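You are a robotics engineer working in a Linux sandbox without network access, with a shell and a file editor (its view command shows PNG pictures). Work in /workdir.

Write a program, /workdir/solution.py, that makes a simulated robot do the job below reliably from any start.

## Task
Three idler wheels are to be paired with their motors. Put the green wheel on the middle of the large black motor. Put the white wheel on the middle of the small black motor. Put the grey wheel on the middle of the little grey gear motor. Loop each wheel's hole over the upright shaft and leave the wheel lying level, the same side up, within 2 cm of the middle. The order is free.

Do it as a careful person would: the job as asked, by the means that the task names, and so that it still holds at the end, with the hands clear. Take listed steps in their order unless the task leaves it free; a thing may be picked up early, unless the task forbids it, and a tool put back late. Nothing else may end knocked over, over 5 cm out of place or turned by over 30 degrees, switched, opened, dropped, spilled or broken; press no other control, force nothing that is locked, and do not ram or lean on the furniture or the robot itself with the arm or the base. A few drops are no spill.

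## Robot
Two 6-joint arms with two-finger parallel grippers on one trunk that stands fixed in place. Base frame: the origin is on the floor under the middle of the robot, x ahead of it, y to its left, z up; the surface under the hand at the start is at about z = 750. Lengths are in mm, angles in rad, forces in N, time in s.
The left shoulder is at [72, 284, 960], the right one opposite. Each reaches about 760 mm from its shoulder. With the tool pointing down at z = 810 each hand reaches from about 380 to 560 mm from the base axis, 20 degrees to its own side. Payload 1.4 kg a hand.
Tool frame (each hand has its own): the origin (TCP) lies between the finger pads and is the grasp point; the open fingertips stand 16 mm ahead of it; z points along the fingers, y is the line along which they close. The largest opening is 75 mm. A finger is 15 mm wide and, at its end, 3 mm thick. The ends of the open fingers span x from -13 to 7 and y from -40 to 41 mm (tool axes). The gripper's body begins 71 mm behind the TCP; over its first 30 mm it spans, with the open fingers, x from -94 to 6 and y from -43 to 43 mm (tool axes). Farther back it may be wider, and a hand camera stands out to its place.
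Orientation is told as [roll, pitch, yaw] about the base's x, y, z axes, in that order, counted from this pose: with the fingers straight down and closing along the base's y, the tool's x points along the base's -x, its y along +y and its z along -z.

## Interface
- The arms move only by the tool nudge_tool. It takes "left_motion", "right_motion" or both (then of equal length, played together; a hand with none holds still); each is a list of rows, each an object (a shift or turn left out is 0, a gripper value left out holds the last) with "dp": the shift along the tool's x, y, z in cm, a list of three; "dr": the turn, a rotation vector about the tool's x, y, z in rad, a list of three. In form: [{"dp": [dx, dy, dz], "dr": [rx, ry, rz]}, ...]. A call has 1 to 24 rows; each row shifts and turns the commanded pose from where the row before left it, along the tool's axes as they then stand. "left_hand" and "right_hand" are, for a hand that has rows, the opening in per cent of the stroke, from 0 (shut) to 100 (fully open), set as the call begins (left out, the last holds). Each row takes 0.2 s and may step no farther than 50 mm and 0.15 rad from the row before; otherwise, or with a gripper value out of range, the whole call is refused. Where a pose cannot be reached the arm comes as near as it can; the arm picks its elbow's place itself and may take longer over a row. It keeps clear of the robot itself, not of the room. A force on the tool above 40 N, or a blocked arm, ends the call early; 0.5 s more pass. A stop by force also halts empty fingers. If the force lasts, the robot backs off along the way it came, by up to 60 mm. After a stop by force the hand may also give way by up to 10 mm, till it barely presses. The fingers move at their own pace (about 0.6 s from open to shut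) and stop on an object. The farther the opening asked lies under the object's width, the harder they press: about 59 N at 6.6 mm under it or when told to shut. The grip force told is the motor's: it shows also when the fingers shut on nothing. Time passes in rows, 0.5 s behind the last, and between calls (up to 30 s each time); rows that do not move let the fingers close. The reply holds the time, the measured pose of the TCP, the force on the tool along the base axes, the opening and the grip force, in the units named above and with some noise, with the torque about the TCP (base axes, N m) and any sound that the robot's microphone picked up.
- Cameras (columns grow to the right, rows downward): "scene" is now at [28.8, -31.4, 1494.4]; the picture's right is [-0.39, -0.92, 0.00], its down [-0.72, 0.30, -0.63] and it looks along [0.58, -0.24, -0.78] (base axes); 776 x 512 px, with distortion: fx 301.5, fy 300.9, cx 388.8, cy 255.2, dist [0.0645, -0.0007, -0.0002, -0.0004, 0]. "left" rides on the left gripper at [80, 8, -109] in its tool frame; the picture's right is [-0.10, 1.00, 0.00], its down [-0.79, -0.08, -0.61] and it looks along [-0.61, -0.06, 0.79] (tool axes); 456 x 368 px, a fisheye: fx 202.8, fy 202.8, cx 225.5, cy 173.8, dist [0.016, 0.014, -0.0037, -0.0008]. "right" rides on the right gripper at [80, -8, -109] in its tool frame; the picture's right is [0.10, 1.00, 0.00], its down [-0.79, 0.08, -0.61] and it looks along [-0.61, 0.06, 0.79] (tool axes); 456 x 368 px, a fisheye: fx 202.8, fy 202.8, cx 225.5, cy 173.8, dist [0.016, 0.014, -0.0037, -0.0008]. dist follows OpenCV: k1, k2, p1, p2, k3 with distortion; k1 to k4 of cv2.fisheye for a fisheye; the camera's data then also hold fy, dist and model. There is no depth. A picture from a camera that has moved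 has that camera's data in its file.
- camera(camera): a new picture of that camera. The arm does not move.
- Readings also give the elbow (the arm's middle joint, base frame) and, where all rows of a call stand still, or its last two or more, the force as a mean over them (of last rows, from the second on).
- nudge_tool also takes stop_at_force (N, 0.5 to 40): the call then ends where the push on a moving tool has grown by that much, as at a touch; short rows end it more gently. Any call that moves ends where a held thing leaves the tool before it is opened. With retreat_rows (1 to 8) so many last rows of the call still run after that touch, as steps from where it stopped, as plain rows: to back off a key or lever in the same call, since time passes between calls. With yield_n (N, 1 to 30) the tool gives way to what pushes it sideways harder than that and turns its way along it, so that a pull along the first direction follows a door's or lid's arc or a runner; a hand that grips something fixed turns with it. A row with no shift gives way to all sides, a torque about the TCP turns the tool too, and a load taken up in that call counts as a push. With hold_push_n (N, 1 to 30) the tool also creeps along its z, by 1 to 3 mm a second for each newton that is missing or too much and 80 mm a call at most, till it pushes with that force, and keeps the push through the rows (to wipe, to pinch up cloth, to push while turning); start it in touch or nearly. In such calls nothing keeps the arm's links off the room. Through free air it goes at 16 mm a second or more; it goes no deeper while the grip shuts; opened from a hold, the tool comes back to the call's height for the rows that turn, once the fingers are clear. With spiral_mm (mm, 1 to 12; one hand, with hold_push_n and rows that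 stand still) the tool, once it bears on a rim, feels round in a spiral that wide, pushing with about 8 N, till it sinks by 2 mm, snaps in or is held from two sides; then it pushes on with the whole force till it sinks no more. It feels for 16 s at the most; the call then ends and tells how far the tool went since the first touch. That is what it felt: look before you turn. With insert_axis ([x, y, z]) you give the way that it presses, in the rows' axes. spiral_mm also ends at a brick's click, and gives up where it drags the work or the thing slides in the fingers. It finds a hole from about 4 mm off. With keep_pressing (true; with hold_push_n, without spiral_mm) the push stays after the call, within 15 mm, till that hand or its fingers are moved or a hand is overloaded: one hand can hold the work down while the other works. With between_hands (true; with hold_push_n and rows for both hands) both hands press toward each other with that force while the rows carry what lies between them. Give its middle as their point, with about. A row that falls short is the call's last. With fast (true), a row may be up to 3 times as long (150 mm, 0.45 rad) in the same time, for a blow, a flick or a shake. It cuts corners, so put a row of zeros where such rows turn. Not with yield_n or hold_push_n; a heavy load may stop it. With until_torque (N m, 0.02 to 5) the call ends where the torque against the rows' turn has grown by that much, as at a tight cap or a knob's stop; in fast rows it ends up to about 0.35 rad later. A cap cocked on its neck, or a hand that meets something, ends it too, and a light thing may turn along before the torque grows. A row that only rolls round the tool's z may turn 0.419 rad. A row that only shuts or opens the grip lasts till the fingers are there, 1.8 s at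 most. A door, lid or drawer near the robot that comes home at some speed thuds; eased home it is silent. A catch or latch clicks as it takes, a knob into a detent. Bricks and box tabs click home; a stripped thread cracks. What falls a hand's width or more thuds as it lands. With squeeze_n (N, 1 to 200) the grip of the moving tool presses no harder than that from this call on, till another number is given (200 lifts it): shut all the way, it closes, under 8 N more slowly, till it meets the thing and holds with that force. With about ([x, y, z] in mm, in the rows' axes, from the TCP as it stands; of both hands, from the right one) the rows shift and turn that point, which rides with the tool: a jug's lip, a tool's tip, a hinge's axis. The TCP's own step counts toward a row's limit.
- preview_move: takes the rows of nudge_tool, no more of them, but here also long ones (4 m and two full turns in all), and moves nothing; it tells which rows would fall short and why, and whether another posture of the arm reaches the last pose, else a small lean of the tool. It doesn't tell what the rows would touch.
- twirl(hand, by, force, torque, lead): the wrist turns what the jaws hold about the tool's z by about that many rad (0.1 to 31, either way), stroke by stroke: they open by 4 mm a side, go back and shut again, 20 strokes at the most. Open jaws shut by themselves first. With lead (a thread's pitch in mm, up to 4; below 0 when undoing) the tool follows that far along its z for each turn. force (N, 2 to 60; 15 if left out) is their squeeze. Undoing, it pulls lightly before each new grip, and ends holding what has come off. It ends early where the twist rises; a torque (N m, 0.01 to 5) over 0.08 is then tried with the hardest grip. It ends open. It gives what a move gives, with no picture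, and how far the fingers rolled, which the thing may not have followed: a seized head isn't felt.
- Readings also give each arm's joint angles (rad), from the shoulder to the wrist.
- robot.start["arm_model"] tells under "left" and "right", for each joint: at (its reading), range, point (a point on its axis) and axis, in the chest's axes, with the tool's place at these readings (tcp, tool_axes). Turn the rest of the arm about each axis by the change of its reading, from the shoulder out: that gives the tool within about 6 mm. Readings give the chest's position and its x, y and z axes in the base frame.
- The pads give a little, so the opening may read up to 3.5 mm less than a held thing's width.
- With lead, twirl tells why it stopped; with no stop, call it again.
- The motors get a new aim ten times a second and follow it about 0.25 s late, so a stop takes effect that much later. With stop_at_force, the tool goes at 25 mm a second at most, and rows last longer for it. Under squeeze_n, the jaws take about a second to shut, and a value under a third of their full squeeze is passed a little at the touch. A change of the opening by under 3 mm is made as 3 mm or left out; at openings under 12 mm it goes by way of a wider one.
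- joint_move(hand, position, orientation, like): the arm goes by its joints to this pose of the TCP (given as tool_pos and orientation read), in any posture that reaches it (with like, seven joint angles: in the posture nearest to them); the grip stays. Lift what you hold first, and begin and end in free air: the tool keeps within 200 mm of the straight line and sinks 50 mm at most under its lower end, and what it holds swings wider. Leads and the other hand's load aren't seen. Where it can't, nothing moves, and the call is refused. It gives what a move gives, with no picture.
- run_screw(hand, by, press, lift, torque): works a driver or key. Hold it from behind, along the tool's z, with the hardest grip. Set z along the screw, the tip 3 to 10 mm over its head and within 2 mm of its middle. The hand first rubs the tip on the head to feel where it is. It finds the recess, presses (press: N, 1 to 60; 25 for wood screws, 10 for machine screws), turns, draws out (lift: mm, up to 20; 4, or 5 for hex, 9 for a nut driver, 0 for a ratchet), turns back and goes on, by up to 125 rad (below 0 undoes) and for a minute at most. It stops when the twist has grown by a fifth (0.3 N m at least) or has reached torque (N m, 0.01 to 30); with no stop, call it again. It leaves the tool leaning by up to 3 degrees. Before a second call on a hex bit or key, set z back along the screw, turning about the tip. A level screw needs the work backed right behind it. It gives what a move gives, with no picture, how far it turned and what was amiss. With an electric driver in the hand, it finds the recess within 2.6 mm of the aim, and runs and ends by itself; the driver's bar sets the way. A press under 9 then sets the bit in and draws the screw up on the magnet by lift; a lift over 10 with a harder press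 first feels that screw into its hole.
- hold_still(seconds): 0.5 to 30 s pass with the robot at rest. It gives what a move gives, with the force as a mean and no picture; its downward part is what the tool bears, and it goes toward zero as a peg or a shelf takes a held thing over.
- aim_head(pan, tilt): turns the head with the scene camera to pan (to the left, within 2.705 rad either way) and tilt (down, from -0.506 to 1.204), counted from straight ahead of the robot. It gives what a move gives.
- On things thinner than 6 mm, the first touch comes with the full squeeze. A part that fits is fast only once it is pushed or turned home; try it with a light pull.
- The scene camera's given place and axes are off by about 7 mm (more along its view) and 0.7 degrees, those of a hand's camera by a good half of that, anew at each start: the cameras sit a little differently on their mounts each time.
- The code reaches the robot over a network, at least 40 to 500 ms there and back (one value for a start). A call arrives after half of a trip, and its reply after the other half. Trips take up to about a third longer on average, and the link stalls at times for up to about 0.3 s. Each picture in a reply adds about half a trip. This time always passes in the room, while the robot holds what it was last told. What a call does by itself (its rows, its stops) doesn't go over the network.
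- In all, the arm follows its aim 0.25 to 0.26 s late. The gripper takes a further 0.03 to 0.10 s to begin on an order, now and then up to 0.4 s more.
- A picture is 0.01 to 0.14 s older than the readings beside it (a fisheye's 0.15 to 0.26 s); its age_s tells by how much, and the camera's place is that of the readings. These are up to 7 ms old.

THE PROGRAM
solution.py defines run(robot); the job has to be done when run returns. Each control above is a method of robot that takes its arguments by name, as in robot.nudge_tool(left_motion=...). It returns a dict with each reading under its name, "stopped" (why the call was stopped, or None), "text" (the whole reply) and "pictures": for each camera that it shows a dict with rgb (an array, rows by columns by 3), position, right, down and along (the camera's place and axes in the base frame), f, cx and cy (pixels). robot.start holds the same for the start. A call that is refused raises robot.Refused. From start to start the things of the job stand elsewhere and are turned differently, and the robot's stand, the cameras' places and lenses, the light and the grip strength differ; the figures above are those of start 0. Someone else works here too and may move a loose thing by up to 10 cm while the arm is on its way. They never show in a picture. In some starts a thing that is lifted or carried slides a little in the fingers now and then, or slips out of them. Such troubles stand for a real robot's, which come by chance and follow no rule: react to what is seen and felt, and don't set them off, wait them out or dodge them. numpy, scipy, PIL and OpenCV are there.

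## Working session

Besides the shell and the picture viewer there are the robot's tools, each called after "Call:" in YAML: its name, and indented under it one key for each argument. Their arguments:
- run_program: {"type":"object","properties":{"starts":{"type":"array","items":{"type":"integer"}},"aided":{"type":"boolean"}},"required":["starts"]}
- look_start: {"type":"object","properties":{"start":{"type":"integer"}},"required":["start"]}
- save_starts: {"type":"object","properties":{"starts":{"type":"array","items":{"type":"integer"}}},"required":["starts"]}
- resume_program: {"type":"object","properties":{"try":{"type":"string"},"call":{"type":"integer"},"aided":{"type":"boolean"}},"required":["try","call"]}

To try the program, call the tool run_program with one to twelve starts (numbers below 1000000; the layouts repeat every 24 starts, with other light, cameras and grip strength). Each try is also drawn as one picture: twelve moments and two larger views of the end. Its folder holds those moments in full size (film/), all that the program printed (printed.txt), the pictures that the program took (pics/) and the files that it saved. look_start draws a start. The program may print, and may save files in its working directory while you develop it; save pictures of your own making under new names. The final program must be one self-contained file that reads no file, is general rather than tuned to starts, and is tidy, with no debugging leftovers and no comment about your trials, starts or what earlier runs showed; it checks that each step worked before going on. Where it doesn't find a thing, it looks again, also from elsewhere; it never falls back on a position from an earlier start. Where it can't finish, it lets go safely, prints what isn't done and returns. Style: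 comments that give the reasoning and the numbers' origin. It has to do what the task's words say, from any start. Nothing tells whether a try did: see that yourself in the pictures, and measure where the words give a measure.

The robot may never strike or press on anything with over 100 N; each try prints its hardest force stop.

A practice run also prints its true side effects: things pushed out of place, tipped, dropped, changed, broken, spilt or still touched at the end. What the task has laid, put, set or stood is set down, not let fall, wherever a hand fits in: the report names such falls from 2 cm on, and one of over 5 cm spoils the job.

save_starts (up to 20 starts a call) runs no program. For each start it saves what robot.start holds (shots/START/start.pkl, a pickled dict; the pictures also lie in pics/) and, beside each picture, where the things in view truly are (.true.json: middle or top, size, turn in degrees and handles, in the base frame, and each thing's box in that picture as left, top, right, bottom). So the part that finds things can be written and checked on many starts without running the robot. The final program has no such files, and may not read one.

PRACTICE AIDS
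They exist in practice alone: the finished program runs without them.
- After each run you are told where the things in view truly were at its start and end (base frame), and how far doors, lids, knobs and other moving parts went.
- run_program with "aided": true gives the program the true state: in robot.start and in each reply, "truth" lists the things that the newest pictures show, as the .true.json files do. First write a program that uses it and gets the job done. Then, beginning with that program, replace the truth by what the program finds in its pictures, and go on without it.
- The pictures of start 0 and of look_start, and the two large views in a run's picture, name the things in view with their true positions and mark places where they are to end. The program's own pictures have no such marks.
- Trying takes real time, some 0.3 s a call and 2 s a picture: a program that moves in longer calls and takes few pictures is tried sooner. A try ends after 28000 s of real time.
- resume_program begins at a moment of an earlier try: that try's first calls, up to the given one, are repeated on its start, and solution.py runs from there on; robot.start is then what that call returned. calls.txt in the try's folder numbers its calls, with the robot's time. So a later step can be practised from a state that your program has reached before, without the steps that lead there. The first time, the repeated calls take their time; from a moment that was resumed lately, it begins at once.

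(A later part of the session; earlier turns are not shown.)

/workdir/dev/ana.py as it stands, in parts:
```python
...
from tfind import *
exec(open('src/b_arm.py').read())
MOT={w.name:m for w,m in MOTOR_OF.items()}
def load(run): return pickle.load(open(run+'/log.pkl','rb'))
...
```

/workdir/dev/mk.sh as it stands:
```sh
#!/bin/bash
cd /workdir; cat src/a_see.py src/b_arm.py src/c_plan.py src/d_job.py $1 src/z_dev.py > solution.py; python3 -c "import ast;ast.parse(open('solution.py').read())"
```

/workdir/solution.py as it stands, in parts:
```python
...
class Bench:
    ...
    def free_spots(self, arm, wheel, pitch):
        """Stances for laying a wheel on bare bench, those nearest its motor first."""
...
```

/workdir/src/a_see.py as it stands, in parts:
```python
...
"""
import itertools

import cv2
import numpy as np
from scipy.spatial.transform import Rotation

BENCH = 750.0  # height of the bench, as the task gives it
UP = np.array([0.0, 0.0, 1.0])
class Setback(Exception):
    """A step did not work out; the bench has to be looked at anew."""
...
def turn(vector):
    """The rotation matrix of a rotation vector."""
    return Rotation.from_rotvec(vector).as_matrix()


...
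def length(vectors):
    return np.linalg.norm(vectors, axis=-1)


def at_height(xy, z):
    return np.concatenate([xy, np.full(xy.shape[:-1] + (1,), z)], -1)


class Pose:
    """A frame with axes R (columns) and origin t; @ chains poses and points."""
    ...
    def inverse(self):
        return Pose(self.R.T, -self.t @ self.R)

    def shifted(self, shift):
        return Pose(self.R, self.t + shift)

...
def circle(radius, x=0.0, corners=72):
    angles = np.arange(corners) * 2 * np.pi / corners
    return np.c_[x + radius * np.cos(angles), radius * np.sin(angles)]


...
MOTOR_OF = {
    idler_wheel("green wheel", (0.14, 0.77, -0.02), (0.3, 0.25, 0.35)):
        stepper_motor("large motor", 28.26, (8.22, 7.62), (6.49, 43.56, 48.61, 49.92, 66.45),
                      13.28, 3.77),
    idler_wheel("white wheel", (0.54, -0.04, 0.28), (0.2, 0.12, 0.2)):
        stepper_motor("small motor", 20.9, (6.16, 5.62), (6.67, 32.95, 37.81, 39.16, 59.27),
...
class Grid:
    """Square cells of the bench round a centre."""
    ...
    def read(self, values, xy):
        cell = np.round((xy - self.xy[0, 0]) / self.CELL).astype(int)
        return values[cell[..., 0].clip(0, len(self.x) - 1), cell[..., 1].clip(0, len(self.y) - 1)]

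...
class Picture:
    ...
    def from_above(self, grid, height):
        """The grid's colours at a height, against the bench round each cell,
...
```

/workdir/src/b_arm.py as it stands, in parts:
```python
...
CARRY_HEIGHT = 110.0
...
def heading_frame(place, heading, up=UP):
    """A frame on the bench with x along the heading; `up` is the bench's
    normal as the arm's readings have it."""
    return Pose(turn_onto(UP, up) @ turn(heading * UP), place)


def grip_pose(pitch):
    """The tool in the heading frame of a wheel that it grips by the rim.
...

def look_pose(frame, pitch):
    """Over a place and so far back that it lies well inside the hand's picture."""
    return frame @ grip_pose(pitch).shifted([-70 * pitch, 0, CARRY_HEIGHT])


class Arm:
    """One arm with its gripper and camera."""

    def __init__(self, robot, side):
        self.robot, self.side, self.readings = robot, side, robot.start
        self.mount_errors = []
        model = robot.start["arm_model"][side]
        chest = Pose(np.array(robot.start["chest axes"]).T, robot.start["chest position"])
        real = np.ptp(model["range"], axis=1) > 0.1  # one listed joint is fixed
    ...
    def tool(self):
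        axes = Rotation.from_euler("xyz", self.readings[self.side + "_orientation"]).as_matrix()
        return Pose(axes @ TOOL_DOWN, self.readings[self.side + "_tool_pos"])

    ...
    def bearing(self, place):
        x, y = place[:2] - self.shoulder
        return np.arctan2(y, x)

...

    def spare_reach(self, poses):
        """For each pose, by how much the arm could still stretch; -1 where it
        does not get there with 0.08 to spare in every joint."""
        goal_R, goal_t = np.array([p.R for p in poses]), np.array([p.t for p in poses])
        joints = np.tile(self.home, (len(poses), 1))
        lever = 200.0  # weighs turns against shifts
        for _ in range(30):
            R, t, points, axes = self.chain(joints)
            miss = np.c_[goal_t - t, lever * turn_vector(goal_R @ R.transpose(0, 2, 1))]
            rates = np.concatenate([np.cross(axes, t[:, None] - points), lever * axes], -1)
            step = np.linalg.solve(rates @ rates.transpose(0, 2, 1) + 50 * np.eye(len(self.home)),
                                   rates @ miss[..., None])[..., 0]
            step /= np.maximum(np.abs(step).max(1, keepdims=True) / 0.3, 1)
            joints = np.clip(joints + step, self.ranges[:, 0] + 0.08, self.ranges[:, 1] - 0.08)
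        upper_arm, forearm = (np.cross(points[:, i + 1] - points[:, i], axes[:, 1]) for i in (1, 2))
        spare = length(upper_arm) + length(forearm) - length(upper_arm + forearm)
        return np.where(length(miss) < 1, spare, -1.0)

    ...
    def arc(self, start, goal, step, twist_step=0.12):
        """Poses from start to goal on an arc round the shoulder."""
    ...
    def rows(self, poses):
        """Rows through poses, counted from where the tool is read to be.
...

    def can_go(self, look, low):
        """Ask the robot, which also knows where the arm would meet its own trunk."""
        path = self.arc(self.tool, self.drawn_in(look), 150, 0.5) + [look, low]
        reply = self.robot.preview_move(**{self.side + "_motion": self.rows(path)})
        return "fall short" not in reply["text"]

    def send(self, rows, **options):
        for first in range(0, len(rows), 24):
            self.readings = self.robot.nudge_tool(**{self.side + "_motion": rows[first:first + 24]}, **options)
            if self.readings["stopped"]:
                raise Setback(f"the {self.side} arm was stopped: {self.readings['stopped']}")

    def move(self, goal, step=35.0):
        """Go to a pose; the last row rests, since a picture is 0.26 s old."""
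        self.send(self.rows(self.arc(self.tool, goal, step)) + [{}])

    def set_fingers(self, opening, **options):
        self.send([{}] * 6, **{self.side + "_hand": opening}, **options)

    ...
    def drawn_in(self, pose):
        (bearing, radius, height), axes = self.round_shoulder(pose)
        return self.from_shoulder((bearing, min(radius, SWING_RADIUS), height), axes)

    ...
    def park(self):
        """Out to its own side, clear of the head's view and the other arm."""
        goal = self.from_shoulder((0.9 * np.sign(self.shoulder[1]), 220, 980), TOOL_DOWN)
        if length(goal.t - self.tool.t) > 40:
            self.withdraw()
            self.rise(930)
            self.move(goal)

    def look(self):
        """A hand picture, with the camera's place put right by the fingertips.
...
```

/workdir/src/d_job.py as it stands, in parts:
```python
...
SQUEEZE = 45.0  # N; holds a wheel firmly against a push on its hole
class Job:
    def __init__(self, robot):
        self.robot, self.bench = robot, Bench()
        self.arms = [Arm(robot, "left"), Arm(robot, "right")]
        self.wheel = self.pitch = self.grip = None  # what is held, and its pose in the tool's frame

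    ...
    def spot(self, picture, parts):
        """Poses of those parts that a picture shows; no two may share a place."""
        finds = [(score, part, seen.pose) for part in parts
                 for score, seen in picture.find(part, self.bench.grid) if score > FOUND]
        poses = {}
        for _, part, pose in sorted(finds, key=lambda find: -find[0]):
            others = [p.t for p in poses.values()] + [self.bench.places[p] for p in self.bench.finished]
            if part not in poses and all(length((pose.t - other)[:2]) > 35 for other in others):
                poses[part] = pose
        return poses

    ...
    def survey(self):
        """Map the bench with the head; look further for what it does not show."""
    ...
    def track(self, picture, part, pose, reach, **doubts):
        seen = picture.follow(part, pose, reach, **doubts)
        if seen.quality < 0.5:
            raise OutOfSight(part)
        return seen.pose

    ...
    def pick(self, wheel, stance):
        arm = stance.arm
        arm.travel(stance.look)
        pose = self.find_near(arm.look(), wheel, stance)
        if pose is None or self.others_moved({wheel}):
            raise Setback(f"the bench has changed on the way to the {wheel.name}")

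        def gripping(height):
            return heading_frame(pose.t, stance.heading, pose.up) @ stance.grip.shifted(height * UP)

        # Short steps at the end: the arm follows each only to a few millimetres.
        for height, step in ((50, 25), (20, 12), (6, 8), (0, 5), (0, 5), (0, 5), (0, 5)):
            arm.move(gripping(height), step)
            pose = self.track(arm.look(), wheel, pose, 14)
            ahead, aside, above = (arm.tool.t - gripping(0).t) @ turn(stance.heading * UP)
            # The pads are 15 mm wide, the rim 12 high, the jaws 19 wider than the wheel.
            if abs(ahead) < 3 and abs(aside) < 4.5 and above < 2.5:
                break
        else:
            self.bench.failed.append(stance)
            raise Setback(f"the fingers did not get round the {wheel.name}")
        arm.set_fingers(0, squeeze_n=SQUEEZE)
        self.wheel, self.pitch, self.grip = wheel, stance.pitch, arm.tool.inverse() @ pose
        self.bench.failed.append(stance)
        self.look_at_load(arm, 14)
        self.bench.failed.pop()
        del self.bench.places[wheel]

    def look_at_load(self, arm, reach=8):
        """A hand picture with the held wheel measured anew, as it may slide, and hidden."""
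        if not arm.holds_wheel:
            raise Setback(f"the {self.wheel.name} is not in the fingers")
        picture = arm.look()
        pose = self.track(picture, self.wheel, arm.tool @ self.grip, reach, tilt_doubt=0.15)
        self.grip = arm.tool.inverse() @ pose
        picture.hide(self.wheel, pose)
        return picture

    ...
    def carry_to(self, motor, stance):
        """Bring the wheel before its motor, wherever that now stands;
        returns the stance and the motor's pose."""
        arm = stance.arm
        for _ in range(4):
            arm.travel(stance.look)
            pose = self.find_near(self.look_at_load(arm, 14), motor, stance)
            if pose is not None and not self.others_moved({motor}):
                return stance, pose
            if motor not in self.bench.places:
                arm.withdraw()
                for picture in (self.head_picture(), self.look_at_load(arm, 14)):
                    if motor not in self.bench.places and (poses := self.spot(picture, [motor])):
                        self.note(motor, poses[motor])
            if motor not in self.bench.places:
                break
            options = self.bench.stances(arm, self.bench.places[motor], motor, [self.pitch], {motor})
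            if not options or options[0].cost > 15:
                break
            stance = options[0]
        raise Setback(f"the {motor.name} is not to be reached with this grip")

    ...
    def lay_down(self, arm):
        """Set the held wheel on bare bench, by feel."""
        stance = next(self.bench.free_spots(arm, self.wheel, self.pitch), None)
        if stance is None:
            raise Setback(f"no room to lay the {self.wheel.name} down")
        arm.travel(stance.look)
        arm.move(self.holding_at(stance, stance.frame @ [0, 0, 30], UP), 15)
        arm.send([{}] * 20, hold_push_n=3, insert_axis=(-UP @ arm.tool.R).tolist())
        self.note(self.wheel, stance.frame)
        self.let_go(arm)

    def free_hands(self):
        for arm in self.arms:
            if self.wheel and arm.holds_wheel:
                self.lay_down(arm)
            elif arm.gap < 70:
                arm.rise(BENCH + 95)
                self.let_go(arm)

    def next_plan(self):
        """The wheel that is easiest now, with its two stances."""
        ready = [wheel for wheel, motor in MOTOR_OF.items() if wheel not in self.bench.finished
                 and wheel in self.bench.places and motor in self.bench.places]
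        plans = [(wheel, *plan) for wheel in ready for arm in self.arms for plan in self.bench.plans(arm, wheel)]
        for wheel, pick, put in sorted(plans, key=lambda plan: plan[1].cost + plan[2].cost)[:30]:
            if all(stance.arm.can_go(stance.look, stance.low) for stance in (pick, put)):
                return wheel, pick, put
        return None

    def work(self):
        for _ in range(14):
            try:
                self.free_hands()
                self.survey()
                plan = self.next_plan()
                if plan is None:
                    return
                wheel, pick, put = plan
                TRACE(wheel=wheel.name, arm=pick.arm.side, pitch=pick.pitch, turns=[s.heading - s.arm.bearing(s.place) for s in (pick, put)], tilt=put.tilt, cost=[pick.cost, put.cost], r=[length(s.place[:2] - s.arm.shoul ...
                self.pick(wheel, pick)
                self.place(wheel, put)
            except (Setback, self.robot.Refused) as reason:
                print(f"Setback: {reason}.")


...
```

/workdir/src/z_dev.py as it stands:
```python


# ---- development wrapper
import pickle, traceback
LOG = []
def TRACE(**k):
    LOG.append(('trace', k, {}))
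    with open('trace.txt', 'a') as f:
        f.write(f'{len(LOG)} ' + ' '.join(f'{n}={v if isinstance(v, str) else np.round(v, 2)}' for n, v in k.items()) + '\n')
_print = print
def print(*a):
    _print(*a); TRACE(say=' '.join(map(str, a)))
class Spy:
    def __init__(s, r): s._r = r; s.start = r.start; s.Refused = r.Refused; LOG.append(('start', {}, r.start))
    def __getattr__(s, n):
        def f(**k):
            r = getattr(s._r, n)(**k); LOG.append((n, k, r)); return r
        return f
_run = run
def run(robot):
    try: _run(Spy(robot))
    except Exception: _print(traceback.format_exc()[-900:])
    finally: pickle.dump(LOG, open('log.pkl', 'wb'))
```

View /workdir/dev/m1.png

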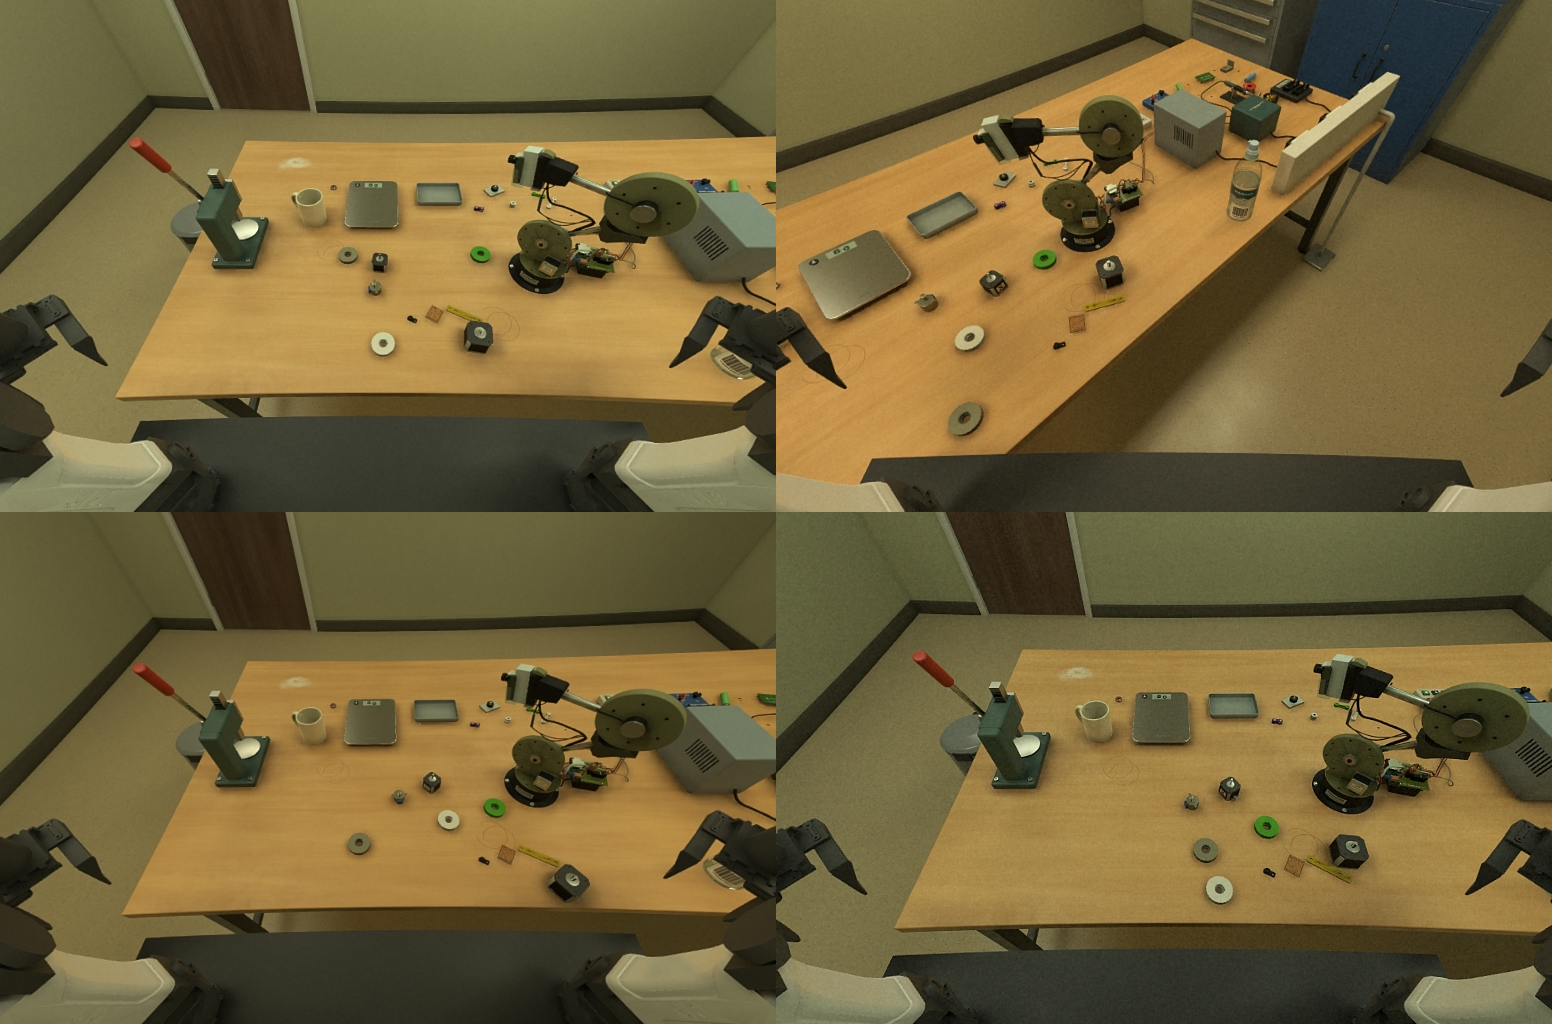

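```bash
cd /workdir && python3 - <<'E'
import re
s=open('src/b_arm.py').read()
old=s[s.index('def look_pose(frame, pitch):'):s.index('class Arm:')]
s=s.replace(old,'')
s=s.replace('''    def spare_reach(self, poses):
        """For each pose, by how much the arm could still stretch; -1 where it
        does not get there with 0.08 to spare in every joint."""
''','''    def postures(self, poses):
        """For each pose the joints' points, and by how much the arm could still
        stretch: -1 where it does not get there with 0.08 to spare in every joint."""
''')
s=s.replace("        return np.where(length(miss) < 1, spare, -1.0)","        return points, np.where(length(miss) < 1, spare, -1.0)")
old=s[s.index('    def can_go(self, look, low):'):s.index('    def send(self')]
s=s.replace(old,'''    def can_go(self, poses):
        """Ask the robot, which also knows where the arm would meet its own trunk."""
        path = self.arc(self.tool, self.drawn_in(poses[0]), 150, 0.5) + poses
        reply = self.robot.preview_move(**{self.side + "_motion": self.rows(path)})
        return "fall short" not in reply["text"]

''')
open('src/b_arm.py','w').write(s)
E
cat > src/c_plan.py <<'E'


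# ------------------------------------------------------------------ planning

HAND_CAMERA = np.array([80.0, 0.0, -112.0])
# Balls that cover the open hand, as tool x, y, z and radius: fingertips,
# fingers, body, wrist, the camera's bracket and the camera.
HAND = np.array([[0, 40, 8, 9], [0, -40, 8, 9], [-6, 44, -20, 13], [-6, -44, -20, 13],
                 [-14, 42, -52, 20], [-14, -42, -52, 20], [-14, 0, -85, 22],
                 [-50, 25, -90, 28], [-50, -25, -90, 28], [-44, 0, -170, 50],
                 [45, 0, -122, 20], [*HAND_CAMERA, 20]])
FOREARM_RADIUS = 45.0
# By preview_move, the hand camera has to stay 195 ahead of the base's axis
# and 105 from the shoulder's; 20 more leave room for corrections.
TRUNK_FRONT, SHOULDER_ROOM = 215.0, 125.0
# Leaning forward lengthens the reach; beyond 0.8 the camera would meet the bench.
PITCHES = np.linspace(0, 0.8, 11)
SIDE_TURNS = np.linspace(-1.75, 1.75, 15)  # of the hand against its arm
# Over a motor the camera has room to spare, and a hole passes a shaft aslant.
TILTS = (0.0, 0.08, 0.16, 0.26)


def penalty(shortfall, scale):
    """Costs are squared shortfalls; 1 is a slight drawback, 10 a real risk."""
    return (np.maximum(shortfall, 0) / scale) ** 2


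class Stance:
    """How an arm stands at a part: the fingers' heading, their pitch against
    the wheel, and the wheel's own tilt."""

    def __init__(self, arm, part, place, heading, pitch, tilt=0.0):
        self.arm, self.place, self.heading, self.pitch, self.tilt = arm, place, heading, pitch, tilt
        self.frame = heading_frame(at_height(place[:2], BENCH), heading)
        self.grip = Pose(turn([0, -tilt, 0]), [0, 0, 0]) @ grip_pose(pitch)
        self.low = self.frame @ self.grip.shifted(part.seat * UP)
        self.above = self.frame @ self.grip.shifted((part.height + 25) * UP)
        # From a little way back the place lies well inside the hand's picture.
        room = max((self.low @ HAND_CAMERA)[0] - TRUNK_FRONT, 0)
        self.look = self.frame @ self.grip.shifted([-min(70 * (pitch + tilt), room), 0, CARRY_HEIGHT])
        self.cost = 0.0

    @functools.cached_property
    def in_reach(self):
        return self.arm.can_go([self.look, self.above, self.low])


class Bench:
    """What is known of the bench: the parts' places and what else stands there."""

    def __init__(self):
        self.reach = Grid((500, 0), 340, 700)  # all that the arms can get at
        self.grid = Grid((680, 0), 520, 900)  # with what the head sees behind them
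        self.places, self.finished, self.failed = {}, set(), []
        self.eye = self.to_edge = self.to_clutter = self.to_tall = self.short_of_tall = None

    def map_obstacles(self, picture):
        """Distances to whatever is not bench in a head picture with the parts hidden."""
        def distance_to(mask):
            return cv2.distanceTransform(np.uint8(mask == 0), cv2.DIST_L2, 5) * Grid.CELL

        _, seen, bare = picture.from_above(self.grid, 0)
        # Before the bench begins, the floor and the robot itself show.
        begun = np.maximum.accumulate(cv2.erode(np.uint8(bare), np.ones((7, 7))), 0) > 0
        taken = np.uint8(seen & ~bare & begun)
        self.to_edge = distance_to(~begun)
        self.to_clutter = distance_to(cv2.morphologyEx(taken, cv2.MORPH_OPEN, np.ones((3, 3))))
        # One picture gives no heights: what is wider than 45 mm counts as
        # tall, with all that hangs on to it.
        taken = cv2.morphologyEx(taken, cv2.MORPH_CLOSE, np.ones((3, 3)))
        disc = cv2.getStructuringElement(cv2.MORPH_ELLIPSE, (23, 23))
        bulk = cv2.morphologyEx(taken, cv2.MORPH_OPEN, disc) > 0
        labels = cv2.connectedComponents(taken)[1]
        tall = np.isin(labels, labels[bulk])
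        self.to_tall = distance_to(tall) - distance_to(~tall)
        # A tall thing begins at its nearest foot, and may overhang that by a
        # hand's length to either side: 25 sectors of 0.01 rad.
        self.eye = picture.camera.t
        rays = self.grid.xy - self.eye[:2]
        sectors = np.round((np.arctan2(rays[..., 1], rays[..., 0]) + np.pi) / 0.01).astype(int)
        feet = np.full(sectors.max() + 1, 2000.0)
        np.minimum.at(feet, sectors[bulk], length(rays[bulk]))
        self.short_of_tall = minimum_filter1d(feet, 51)[sectors] - length(rays)

    def crowding(self, balls, radii, ignored):
        """The cost of how near rows of balls come to the things on the bench."""
        cost = 0.0
        for part, place in self.places.items():
            if part not in ignored:
                beside = length(balls[..., :2] - place[:2]) - part.radius
                above = balls[..., 2] - place[2] - part.height
                gap = np.where((beside > 0) & (above > 0), np.hypot(beside, above), np.maximum(beside, above))
                cost = cost + penalty(20 - (gap - radii).min(1), 7)
        # A ball is free if it stays short of the tall things, or if the head
        # sees bare bench behind it.
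        stretch = (BENCH - self.eye[2]) / (balls[..., 2] - self.eye[2])
        behind = self.eye + (balls - self.eye) * stretch[..., None]
        gap = np.maximum(self.grid.read(self.short_of_tall, balls[..., :2]),
                         self.grid.read(self.to_tall, behind[..., :2]) / stretch)
        return cost + penalty(25 - (gap - radii).min(1), 15)

    def risks(self, arm, poses, ignored):
        """For each pose of an arm, its cost by what is near, and the reach to spare."""
        joints, spare = arm.postures(poses)
        hand = np.array([pose @ HAND[:, :3] for pose in poses])
        forearm = np.stack([joints[:, 3], 0.7 * joints[:, 3] + 0.3 * joints[:, 2]], 1)
        radii = np.r_[HAND[:, 3], FOREARM_RADIUS, FOREARM_RADIUS]
        camera = hand[:, -1]
        cost = (self.crowding(np.concatenate([hand, forearm], 1), radii, ignored)
                + penalty(45 - (camera[:, 2] - BENCH), 10)
                + penalty(TRUNK_FRONT - camera[:, 0], 12)
                + penalty(SHOULDER_ROOM - length(camera[:, :2] - arm.shoulder), 12))
        return cost, spare

    def stances(self, arm, part, place, pitches, ignored):
        """The ways to grip a wheel at a place, or to bring one to a motor
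        there, cheapest first."""
        is_motor = part not in MOTOR_OF
        options = [Stance(arm, part, place, arm.bearing(place) + side_turn, pitch, tilt)
                   for side_turn in SIDE_TURNS for pitch in pitches
                   for tilt in (TILTS if is_motor else [0.0])]
        way_in = zip(*[(arm.drawn_in(s.look), s.look, s.above, s.low) for s in options])
        costs, spares = zip(*(self.risks(arm, poses, ignored) for poses in way_in))
        cost, spare = np.max(costs, 0), np.min(spares, 0)
        # The camera's line of sight has to be free, too.
        camera = np.array([[s.low @ HAND_CAMERA] for s in options])
        sight = camera + (at_height(place[:2], BENCH + 5) - camera) * [[0.4], [0.6]]
        cost += 0.5 * self.crowding(sight, 5.0, ignored)
        # A nearly straight arm moves in jerks, which a tight hub forgives least.
        tight = is_motor and part.play < 2
        cost += penalty(35 - spare, 14) + tight * penalty(90 - spare, 40)
        if not is_motor:
            fingertips = np.array([s.low @ HAND[:2, :3] for s in options])
            cost += penalty(12 - self.grid.read(self.to_clutter, fingertips[..., :2]).min(1), 7)
        for stance, base in zip(options, cost):
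            stance.cost = (base + ((stance.heading - arm.bearing(place)) / 0.7) ** 2
                           + (stance.tilt / (0.08 if tight else 0.13)) ** 2
                           # Leaning by 0.6, the camera sees the motor under the wheel.
                           + is_motor * ((stance.pitch + stance.tilt - 0.6) / 0.35) ** 2
                           + 4 * sum(other.arm is arm and length(other.place[:2] - place[:2]) < 30
                                     and abs(other.heading - stance.heading) < 0.3 for other in self.failed))
        # With less to spare than 7 mm the arm wanders by a centimetre.
        return sorted((s for s, room in zip(options, spare) if room > 7), key=lambda s: s.cost)

    def plans(self, arms, wheel):
        """Ways to get a wheel on, as (cost, wheel, stance to pick, stance to put).

        Where no one grip suits both places, the wheel is first laid down where
        either arm gets at it well; such a plan has no stance to put.
        """
        motor, plans = MOTOR_OF[wheel], []
        picks = [s for arm in arms for s in self.stances(arm, wheel, self.places[wheel], PITCHES, {wheel})]
        puts = [s for arm in arms for s in self.stances(arm, motor, self.places[motor], PITCHES, {wheel, motor})]
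        for pick in picks:
            plans += [(pick.cost + put.cost, wheel, pick, put) for put in puts
                      if put.arm is pick.arm and put.pitch == pick.pitch]
        if puts:
            detour = 8 + min(put.cost for put in puts)
            plans += [(pick.cost + detour, wheel, pick, None) for pick in picks]
        return plans

    def free_spot(self, arm, wheel, pitch):
        """A stance for laying a wheel on bare bench, if possible before the robot's middle."""
        spots = self.reach.xy[::15, ::15].reshape(-1, 2)
        room = np.min([self.grid.read(self.to_clutter, spots), self.grid.read(self.to_edge, spots)]
                      + [length(spots - place[:2]) - part.radius
                         for part, place in self.places.items() if part is not wheel], 0)
        for spot in sorted(spots[room > 60], key=lambda spot: length(spot - [420, 0]))[:40]:
            for stance in self.stances(arm, wheel, spot, [pitch], {wheel})[:1]:
                if stance.cost < 4 and stance.in_reach:
                    return stance
        return None
E
python3 - <<'E'
s=open('/workdir/src/a_see.py').read()
s=s.replace("import itertools\n","import functools\n").replace("from scipy.spatial","from scipy.ndimage import minimum_filter1d\nfrom scipy.spatial")
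open('/workdir/src/a_see.py','w').write(s)
s=open('/workdir/src/d_job.py').read()
s=s.replace("self.bench.grid","self.bench.reach")
s=s.replace('''            options = self.bench.stances(arm, self.bench.places[motor], motor, [self.pitch], {motor})
            if not options or options[0].cost > 15:
                break
            stance = options[0]
''','''            options = self.bench.stances(arm, motor, self.bench.places[motor], [self.pitch], {motor})
            stance = next((s for s in options if s.cost < 12 and s.in_reach), None)
            if stance is None:
                break
''')
s=s.replace("stance = next(self.bench.free_spots(arm, self.wheel, self.pitch), None)","stance = self.bench.free_spot(arm, self.wheel, self.pitch)")
old=s[s.index("        plans = [(wheel, *plan) for wheel in ready"):s.index("    def work(self):")]
s=s.replace(old,'''        plans = [plan for wheel in ready for plan in self.bench.plans(self.arms, wheel)]
        for cost, wheel, pick, put in sorted(plans, key=lambda plan: plan[0]):
            if cost < 60 and pick.in_reach and (put is None or put.in_reach):
                return wheel, pick, put
        return None

''')
s=s.replace('''                TRACE(wheel=wheel.name, arm=pick.arm.side, pitch=pick.pitch, turns=[s.heading - s.arm.bearing(s.place) for s in (pick, put)], tilt=put.tilt, cost=[pick.cost, put.cost], r=[length(s.place[:2] - s.arm.shoulder) for s in (pick, put)])
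                self.pick(wheel, pick)
                self.place(wheel, put)
''','''                TRACE(wheel=wheel.name, arm=pick.arm.side, pitch=pick.pitch, turns=[s.heading - s.arm.bearing(s.place) for s in (pick, put or pick)], tilt=put.tilt if put else -1, cost=[pick.cost, (put or pick).cost], r=[length(s.place[:2] - s.arm.shoulder) for s in (pick, put or pick)])
                self.pick(wheel, pick)
                if put:
                    self.place(wheel, put)
''')
open('/workdir/src/d_job.py','w').write(s)
E
cat > dev/tplan.py <<'E'
import sys; sys.path.insert(0,'dev')
from tfind import *
for f in 'b_arm','c_plan','d_job': exec(open(f'src/{f}.py').read())
class R:
    def aim_head(s,**k): pass
    def hold_still(s,**k): pass
    def camera(s,camera): return s.pic
Arm.park=lambda s:None
ims=[]
def job(run):
    log=pickle.load(open(run+'/log.pkl','rb')); rb=R(); rb.start=log[0][2]
    rb.pic=[r for n,k,r in log if n=='camera' and k['camera']=='scene'][0]
    j=Job(rb); j.survey(); return j
if __name__=='__main__':
  for run in sys.argv[1:]:
    t0=time.time(); j=job(run); b=j.bench
    im=np.dstack([np.clip(b.to_tall*3,0,255),np.clip(b.to_clutter*10,0,255),np.clip(b.short_of_tall*3,0,255)]).astype(np.uint8)
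    for p,x in b.places.items(): cv2.circle(im,(int((x[1]+900)/2),int((x[0]-160)/2)),int(p.radius/2),(0,0,0),1)
    ims.append(cv2.resize(im[::-1,::-1],None,fx=.7,fy=.7))
    for w in MOTOR_OF:
        pl=sorted(b.plans(j.arms,w),key=lambda p:p[0])
        if not pl: print(run,w.name,'NONE'); continue
        c,_,pick,put=pl[0]; relay=put is None; put=put or pick
        print(run[5:],w.name[:5],pick.arm.side[0],'p',round(pick.pitch,2),'turns',np.round([s.heading-s.arm.bearing(s.place) for s in(pick,put)],2),'t',put.tilt,'c',np.round([pick.cost,put.cost],1),'r',np.round([length(s.place[:2]-s.arm.shoulder) for s in(pick,put)]),'RELAY'*relay)
    print(round(time.time()-t0,1),'s')
  if len(ims)%2: ims.append(ims[0]*0)
  cv2.imwrite('dev/m0.png',np.vstack([np.hstack(ims[i:i+2]) for i in range(0,len(ims),2)])[:,:,::-1])
E
python3 dev/tplan.py runs/012_start0 runs/012_start14 runs/012_start3 runs/012_start7
```

```text
012_start0 green r p 0.8 turns [-1.25 -0.25] t 0.0 c [5.4 0.5] r [513. 304.] 
012_start0 white r p 0.8 turns [ 0.   -0.25] t 0.08 c [0.4 2.3] r [396. 604.] 
012_start0 grey  l p 0.8 turns [-0.25  0.  ] t 0.0 c [0.6 0.9] r [574. 619.] 
5.6 s
012_start14 green r p 0.72 turns [-0.5  0. ] t 0.0 c [1.2 0.1] r [560. 307.] 
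012_start14 white r p 0.72 turns [0.25 0.  ] t 0.0 c [0.1 0.1] r [424. 613.] 
012_start14 grey  l p 0.64 turns [0. 0.] t 0.0 c [0.1 0. ] r [585. 512.] 
5.6 s
012_start3 green l p 0.8 turns [-0.25  0.  ] t 0.0 c [0.6 0.3] r [544. 519.] 
012_start3 white l p 0.56 turns [0. 0.] t 0.0 c [0. 0.] r [353. 475.] 
012_start3 grey  l p 0.56 turns [1. 0.] t 0.0 c [2.4 0. ] r [186. 476.] 
5.7 s
012_start7 green r p 0.56 turns [ 0.   -0.75] t 0.0 c [0.  1.2] r [417. 235.] 
012_start7 white r p 0.56 turns [0. 0.] t 0.0 c [0. 0.] r [405. 522.] 
012_start7 grey  l p 0.64 turns [0. 0.] t 0.0 c [0.  0.1] r [386. 556.] 
5.8 s
```

View /workdir/dev/m0.png

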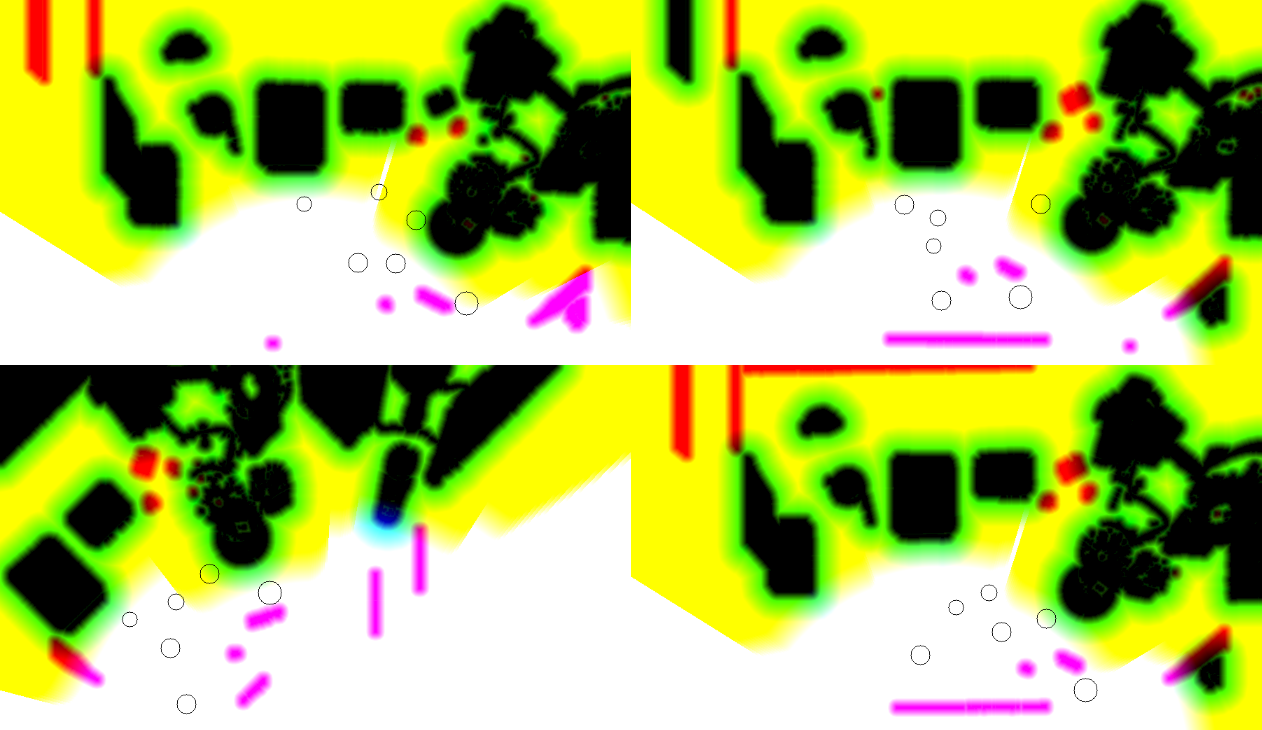

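```bash
cd /workdir && cat > dev/tboom.py <<'E'
import sys; sys.path.insert(0,'dev')
from tplan import *
A=pickle.load(open('dev/all.pkl','rb'))
def boom_points(T):
    if 'boom turntable' in T: o=np.array(T['boom turntable']['pivot'])-[558,-408,801]
    elif 'boom signal wire' in T and abs(T['boom signal wire']['centre'][0]%50-35)<3: o=np.array(T['boom signal wire']['centre'])-[535,-383,980]
    else: return None
    P=[]; ax=np.array([-.77,.63,0]); u=np.array([.63,.77,0])
    for a in np.linspace(0,6.28,40):
        for c,r in (([581,-386,876],58),([498,-487,1056],70)):
            for w in (-25,25): P.append(np.array(c)+r*(np.cos(a)*u+np.sin(a)*UP)+w*ax)
        P.append([558+62*np.cos(a),-408+62*np.sin(a),790])
    for f in np.linspace(0,1,20):
        P.append(np.array([498,-487,1056])*(1-f)+f*np.array([643,-314,1034])+15*ax)
        P.append(np.array([514,-406,995])*(1-f)+f*np.array([584,-344,962]))
    for a in np.linspace(-60,45,6):
        for b in np.linspace(-35,35,4):
            for z in (990,1035,1080): P.append(np.array([643,-314,0])+a*u+b*ax+z*UP)
    return np.array(P)+o
def clear(s,P):
    arm=s.arm; poses=[arm.drawn_in(s.look),s.look,s.above,s.low]; J,_=arm.postures(poses)
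    B=np.concatenate([np.array([p@HAND[:,:3] for p in poses]),np.stack([J[:,3],.7*J[:,3]+.3*J[:,2]],1)],1); R=np.r_[HAND[:,3],45,45]
    D=length(B[:,:,None]-P).min(2)-R
    return D.min(), np.unravel_index(D.argmin(),D.shape)
if __name__=='__main__':
  for run in sys.argv[1:]:
    P=boom_points(A[int(run.split('start')[1])%24])
    if P is None: continue
    j=job(run); b=j.bench; out=run[5:]
    for w in MOTOR_OF:
        pl=sorted(b.plans(j.arms,w),key=lambda p:p[0])
        for s in pl[0][2:]:
            if s is None: continue
            d,i=clear(s,P)
            if d<60: out+=f' | {w.name[:5]} d{d:.0f} at{int(i[0])},{int(i[1])} c{s.cost:.1f} p{s.pitch:.2f} tu{s.heading-s.arm.bearing(s.place):.2f}'
    print(out)
E
python3 dev/tboom.py runs/012_start0 runs/012_start14 runs/012_start7 runs/011_start20; python3 - <<'E'
import sys; sys.path.insert(0,'dev')
from tboom import *
j=job('runs/012_start14'); b=j.bench; P=boom_points(A[14]); w=P_=list(MOTOR_OF)[0]
for s in b.stances(j.arms[1],w,b.places[w],PITCHES,{w})[:40:2]: print(round(s.pitch,2),round(s.heading-s.arm.bearing(s.place),2),round(s.cost,1),np.round(clear(s,P)[0]),[int(x) for x in clear(s,P)[1]])
E
```

```text
012_start0 | green d41 at2,1 c5.4 p0.80 tu-1.25 | white d51 at2,8 c2.3 p0.80 tu-0.25
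012_start14 | green d21 at2,5 c1.2 p0.72 tu-0.50
012_start7 | green d44 at3,3 c0.0 p0.56 tu0.00
011_start20
0.72 -0.5 1.2 21.0 [2, 5]
0.64 -0.5 1.9 16.0 [3, 8]
0.72 -0.75 2.2 30.0 [3, 8]
0.56 -0.5 2.2 11.0 [3, 8]
0.8 -1.0 3.0 46.0 [2, 3]
0.72 -1.0 4.5 39.0 [3, 8]
0.64 -0.25 4.7 5.0 [2, 5]
0.48 -0.5 5.1 7.0 [2, 9]
0.64 -1.0 5.4 31.0 [3, 8]
0.56 -1.0 6.4 21.0 [2, 9]
0.48 -0.25 6.7 1.0 [2, 5]
0.72 0.0 9.0 -3.0 [2, 5]
0.48 0.0 11.6 -4.0 [1, 8]
0.64 0.25 14.2 -4.0 [2, 5]
0.72 0.25 15.3 -7.0 [2, 5]
0.4 -0.25 17.0 -10.0 [2, 9]
0.64 0.5 19.3 -14.0 [1, 5]
0.72 0.5 22.4 -13.0 [1, 5]
0.64 0.75 23.1 -21.0 [2, 9]
0.4 0.25 23.4 -19.0 [2, 9]
```

```bash
cd /workdir && python3 - <<'E'
s=open('src/c_plan.py').read()
s=s.replace("penalty(25 - (gap - radii).min(1), 15)","penalty(35 - (gap - radii).min(1), 15)")
open('src/c_plan.py','w').write(s)
s=open('src/d_job.py').read()
old=s[s.index("        # Short steps at the end: the arm follows"):s.index("    def look_at_load")]
s=s.replace(old,'''        # Short steps at the end: the arm follows each only to a few millimetres.
        for attempt, (height, step) in enumerate([(50, 25), (20, 12), (6, 8)] + [(0, 5)] * 6):
            arm.move(gripping(height), step)
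            pose = self.track(arm.look(), wheel, pose, 14)
            ahead, aside, above = (arm.tool.t - gripping(0).t) @ turn(stance.heading * UP)
            TRACE(pick=[ahead, aside, above])
            # The pads are 15 mm wide, the rim 12 high, the jaws 19 wider than the wheel.
            if abs(ahead) < (3 if attempt < 6 else 4.5) and abs(aside) < 4.5 and above < 2.5:
                break
        else:
            self.bench.failed.append(stance)
            raise Setback(f"the fingers did not get round the {wheel.name}")
        arm.set_fingers(0, squeeze_n=SQUEEZE)
        self.wheel, self.taken_at, self.grip = wheel, stance, arm.tool.inverse() @ pose
        del self.bench.places[wheel]
        try:
            self.look_at_load(arm, 14)
        except Setback:
            self.bench.failed.append(stance)
            raise

''')
s=s.replace("self.wheel = self.pitch = self.grip = None  # what is held, and its pose in the tool's frame","# The wheel that is held, the stance it was taken at, and its pose in the tool's frame.\n        self.wheel = self.taken_at = self.grip = None")
s=s.replace("self.pitch","self.taken_at.pitch")
s=s.replace('''        stance = self.bench.free_spot(arm, self.wheel, self.taken_at.pitch)
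        if stance is None:
            raise Setback(f"no room to lay the {self.wheel.name} down")
''','''        stance = self.bench.free_spot(arm, self.wheel, self.taken_at.pitch) or self.taken_at
''')
old=s[s.index("    def work(self):"):]
s=s.replace(old,'''    def do_one(self):
        """Look the bench over and move one wheel; False when none is left to move."""
        self.free_hands()
        self.survey()
        plan = self.next_plan()
        if plan is None:
            return False
        wheel, pick, put = plan
        TRACE(wheel=wheel.name, arm=pick.arm.side, pitch=pick.pitch, turns=[s.heading - s.arm.bearing(s.place) for s in (pick, put or pick)], tilt=put.tilt if put else -1, cost=[pick.cost, (put or pick).cost], r=[length(s.place[:2] - s.arm.shoulder) for s in (pick, put or pick)])
        self.pick(wheel, pick)
        if put:
            self.place(wheel, put)
        return True

    def clear_away(self):
        self.free_hands()
        for arm in self.arms:
            arm.park()
        return False


def run(robot):
    job = Job(robot)
    # Three rounds and a last look do the job; the others are for setbacks.
    for step, tries in ((job.do_one, 14), (job.clear_away, 3)):
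        for _ in range(tries):
            try:
                if not step():
                    break
            except (Setback, robot.Refused) as reason:
                print(f"Setback: {reason}.")
    for wheel, motor in MOTOR_OF.items():
        if wheel not in job.bench.finished:
            print(f"Not done: the {wheel.name} is not on the {motor.name}.")
''')
open('src/d_job.py','w').write(s)
E
dev/mk.sh; python3 dev/tboom.py runs/012_start0 runs/012_start14
```

```text
012_start0 | green d41 at2,1 c7.8 p0.80 tu-1.25
012_start14 | green d35 at2,3 c2.3 p0.80 tu-0.75
```

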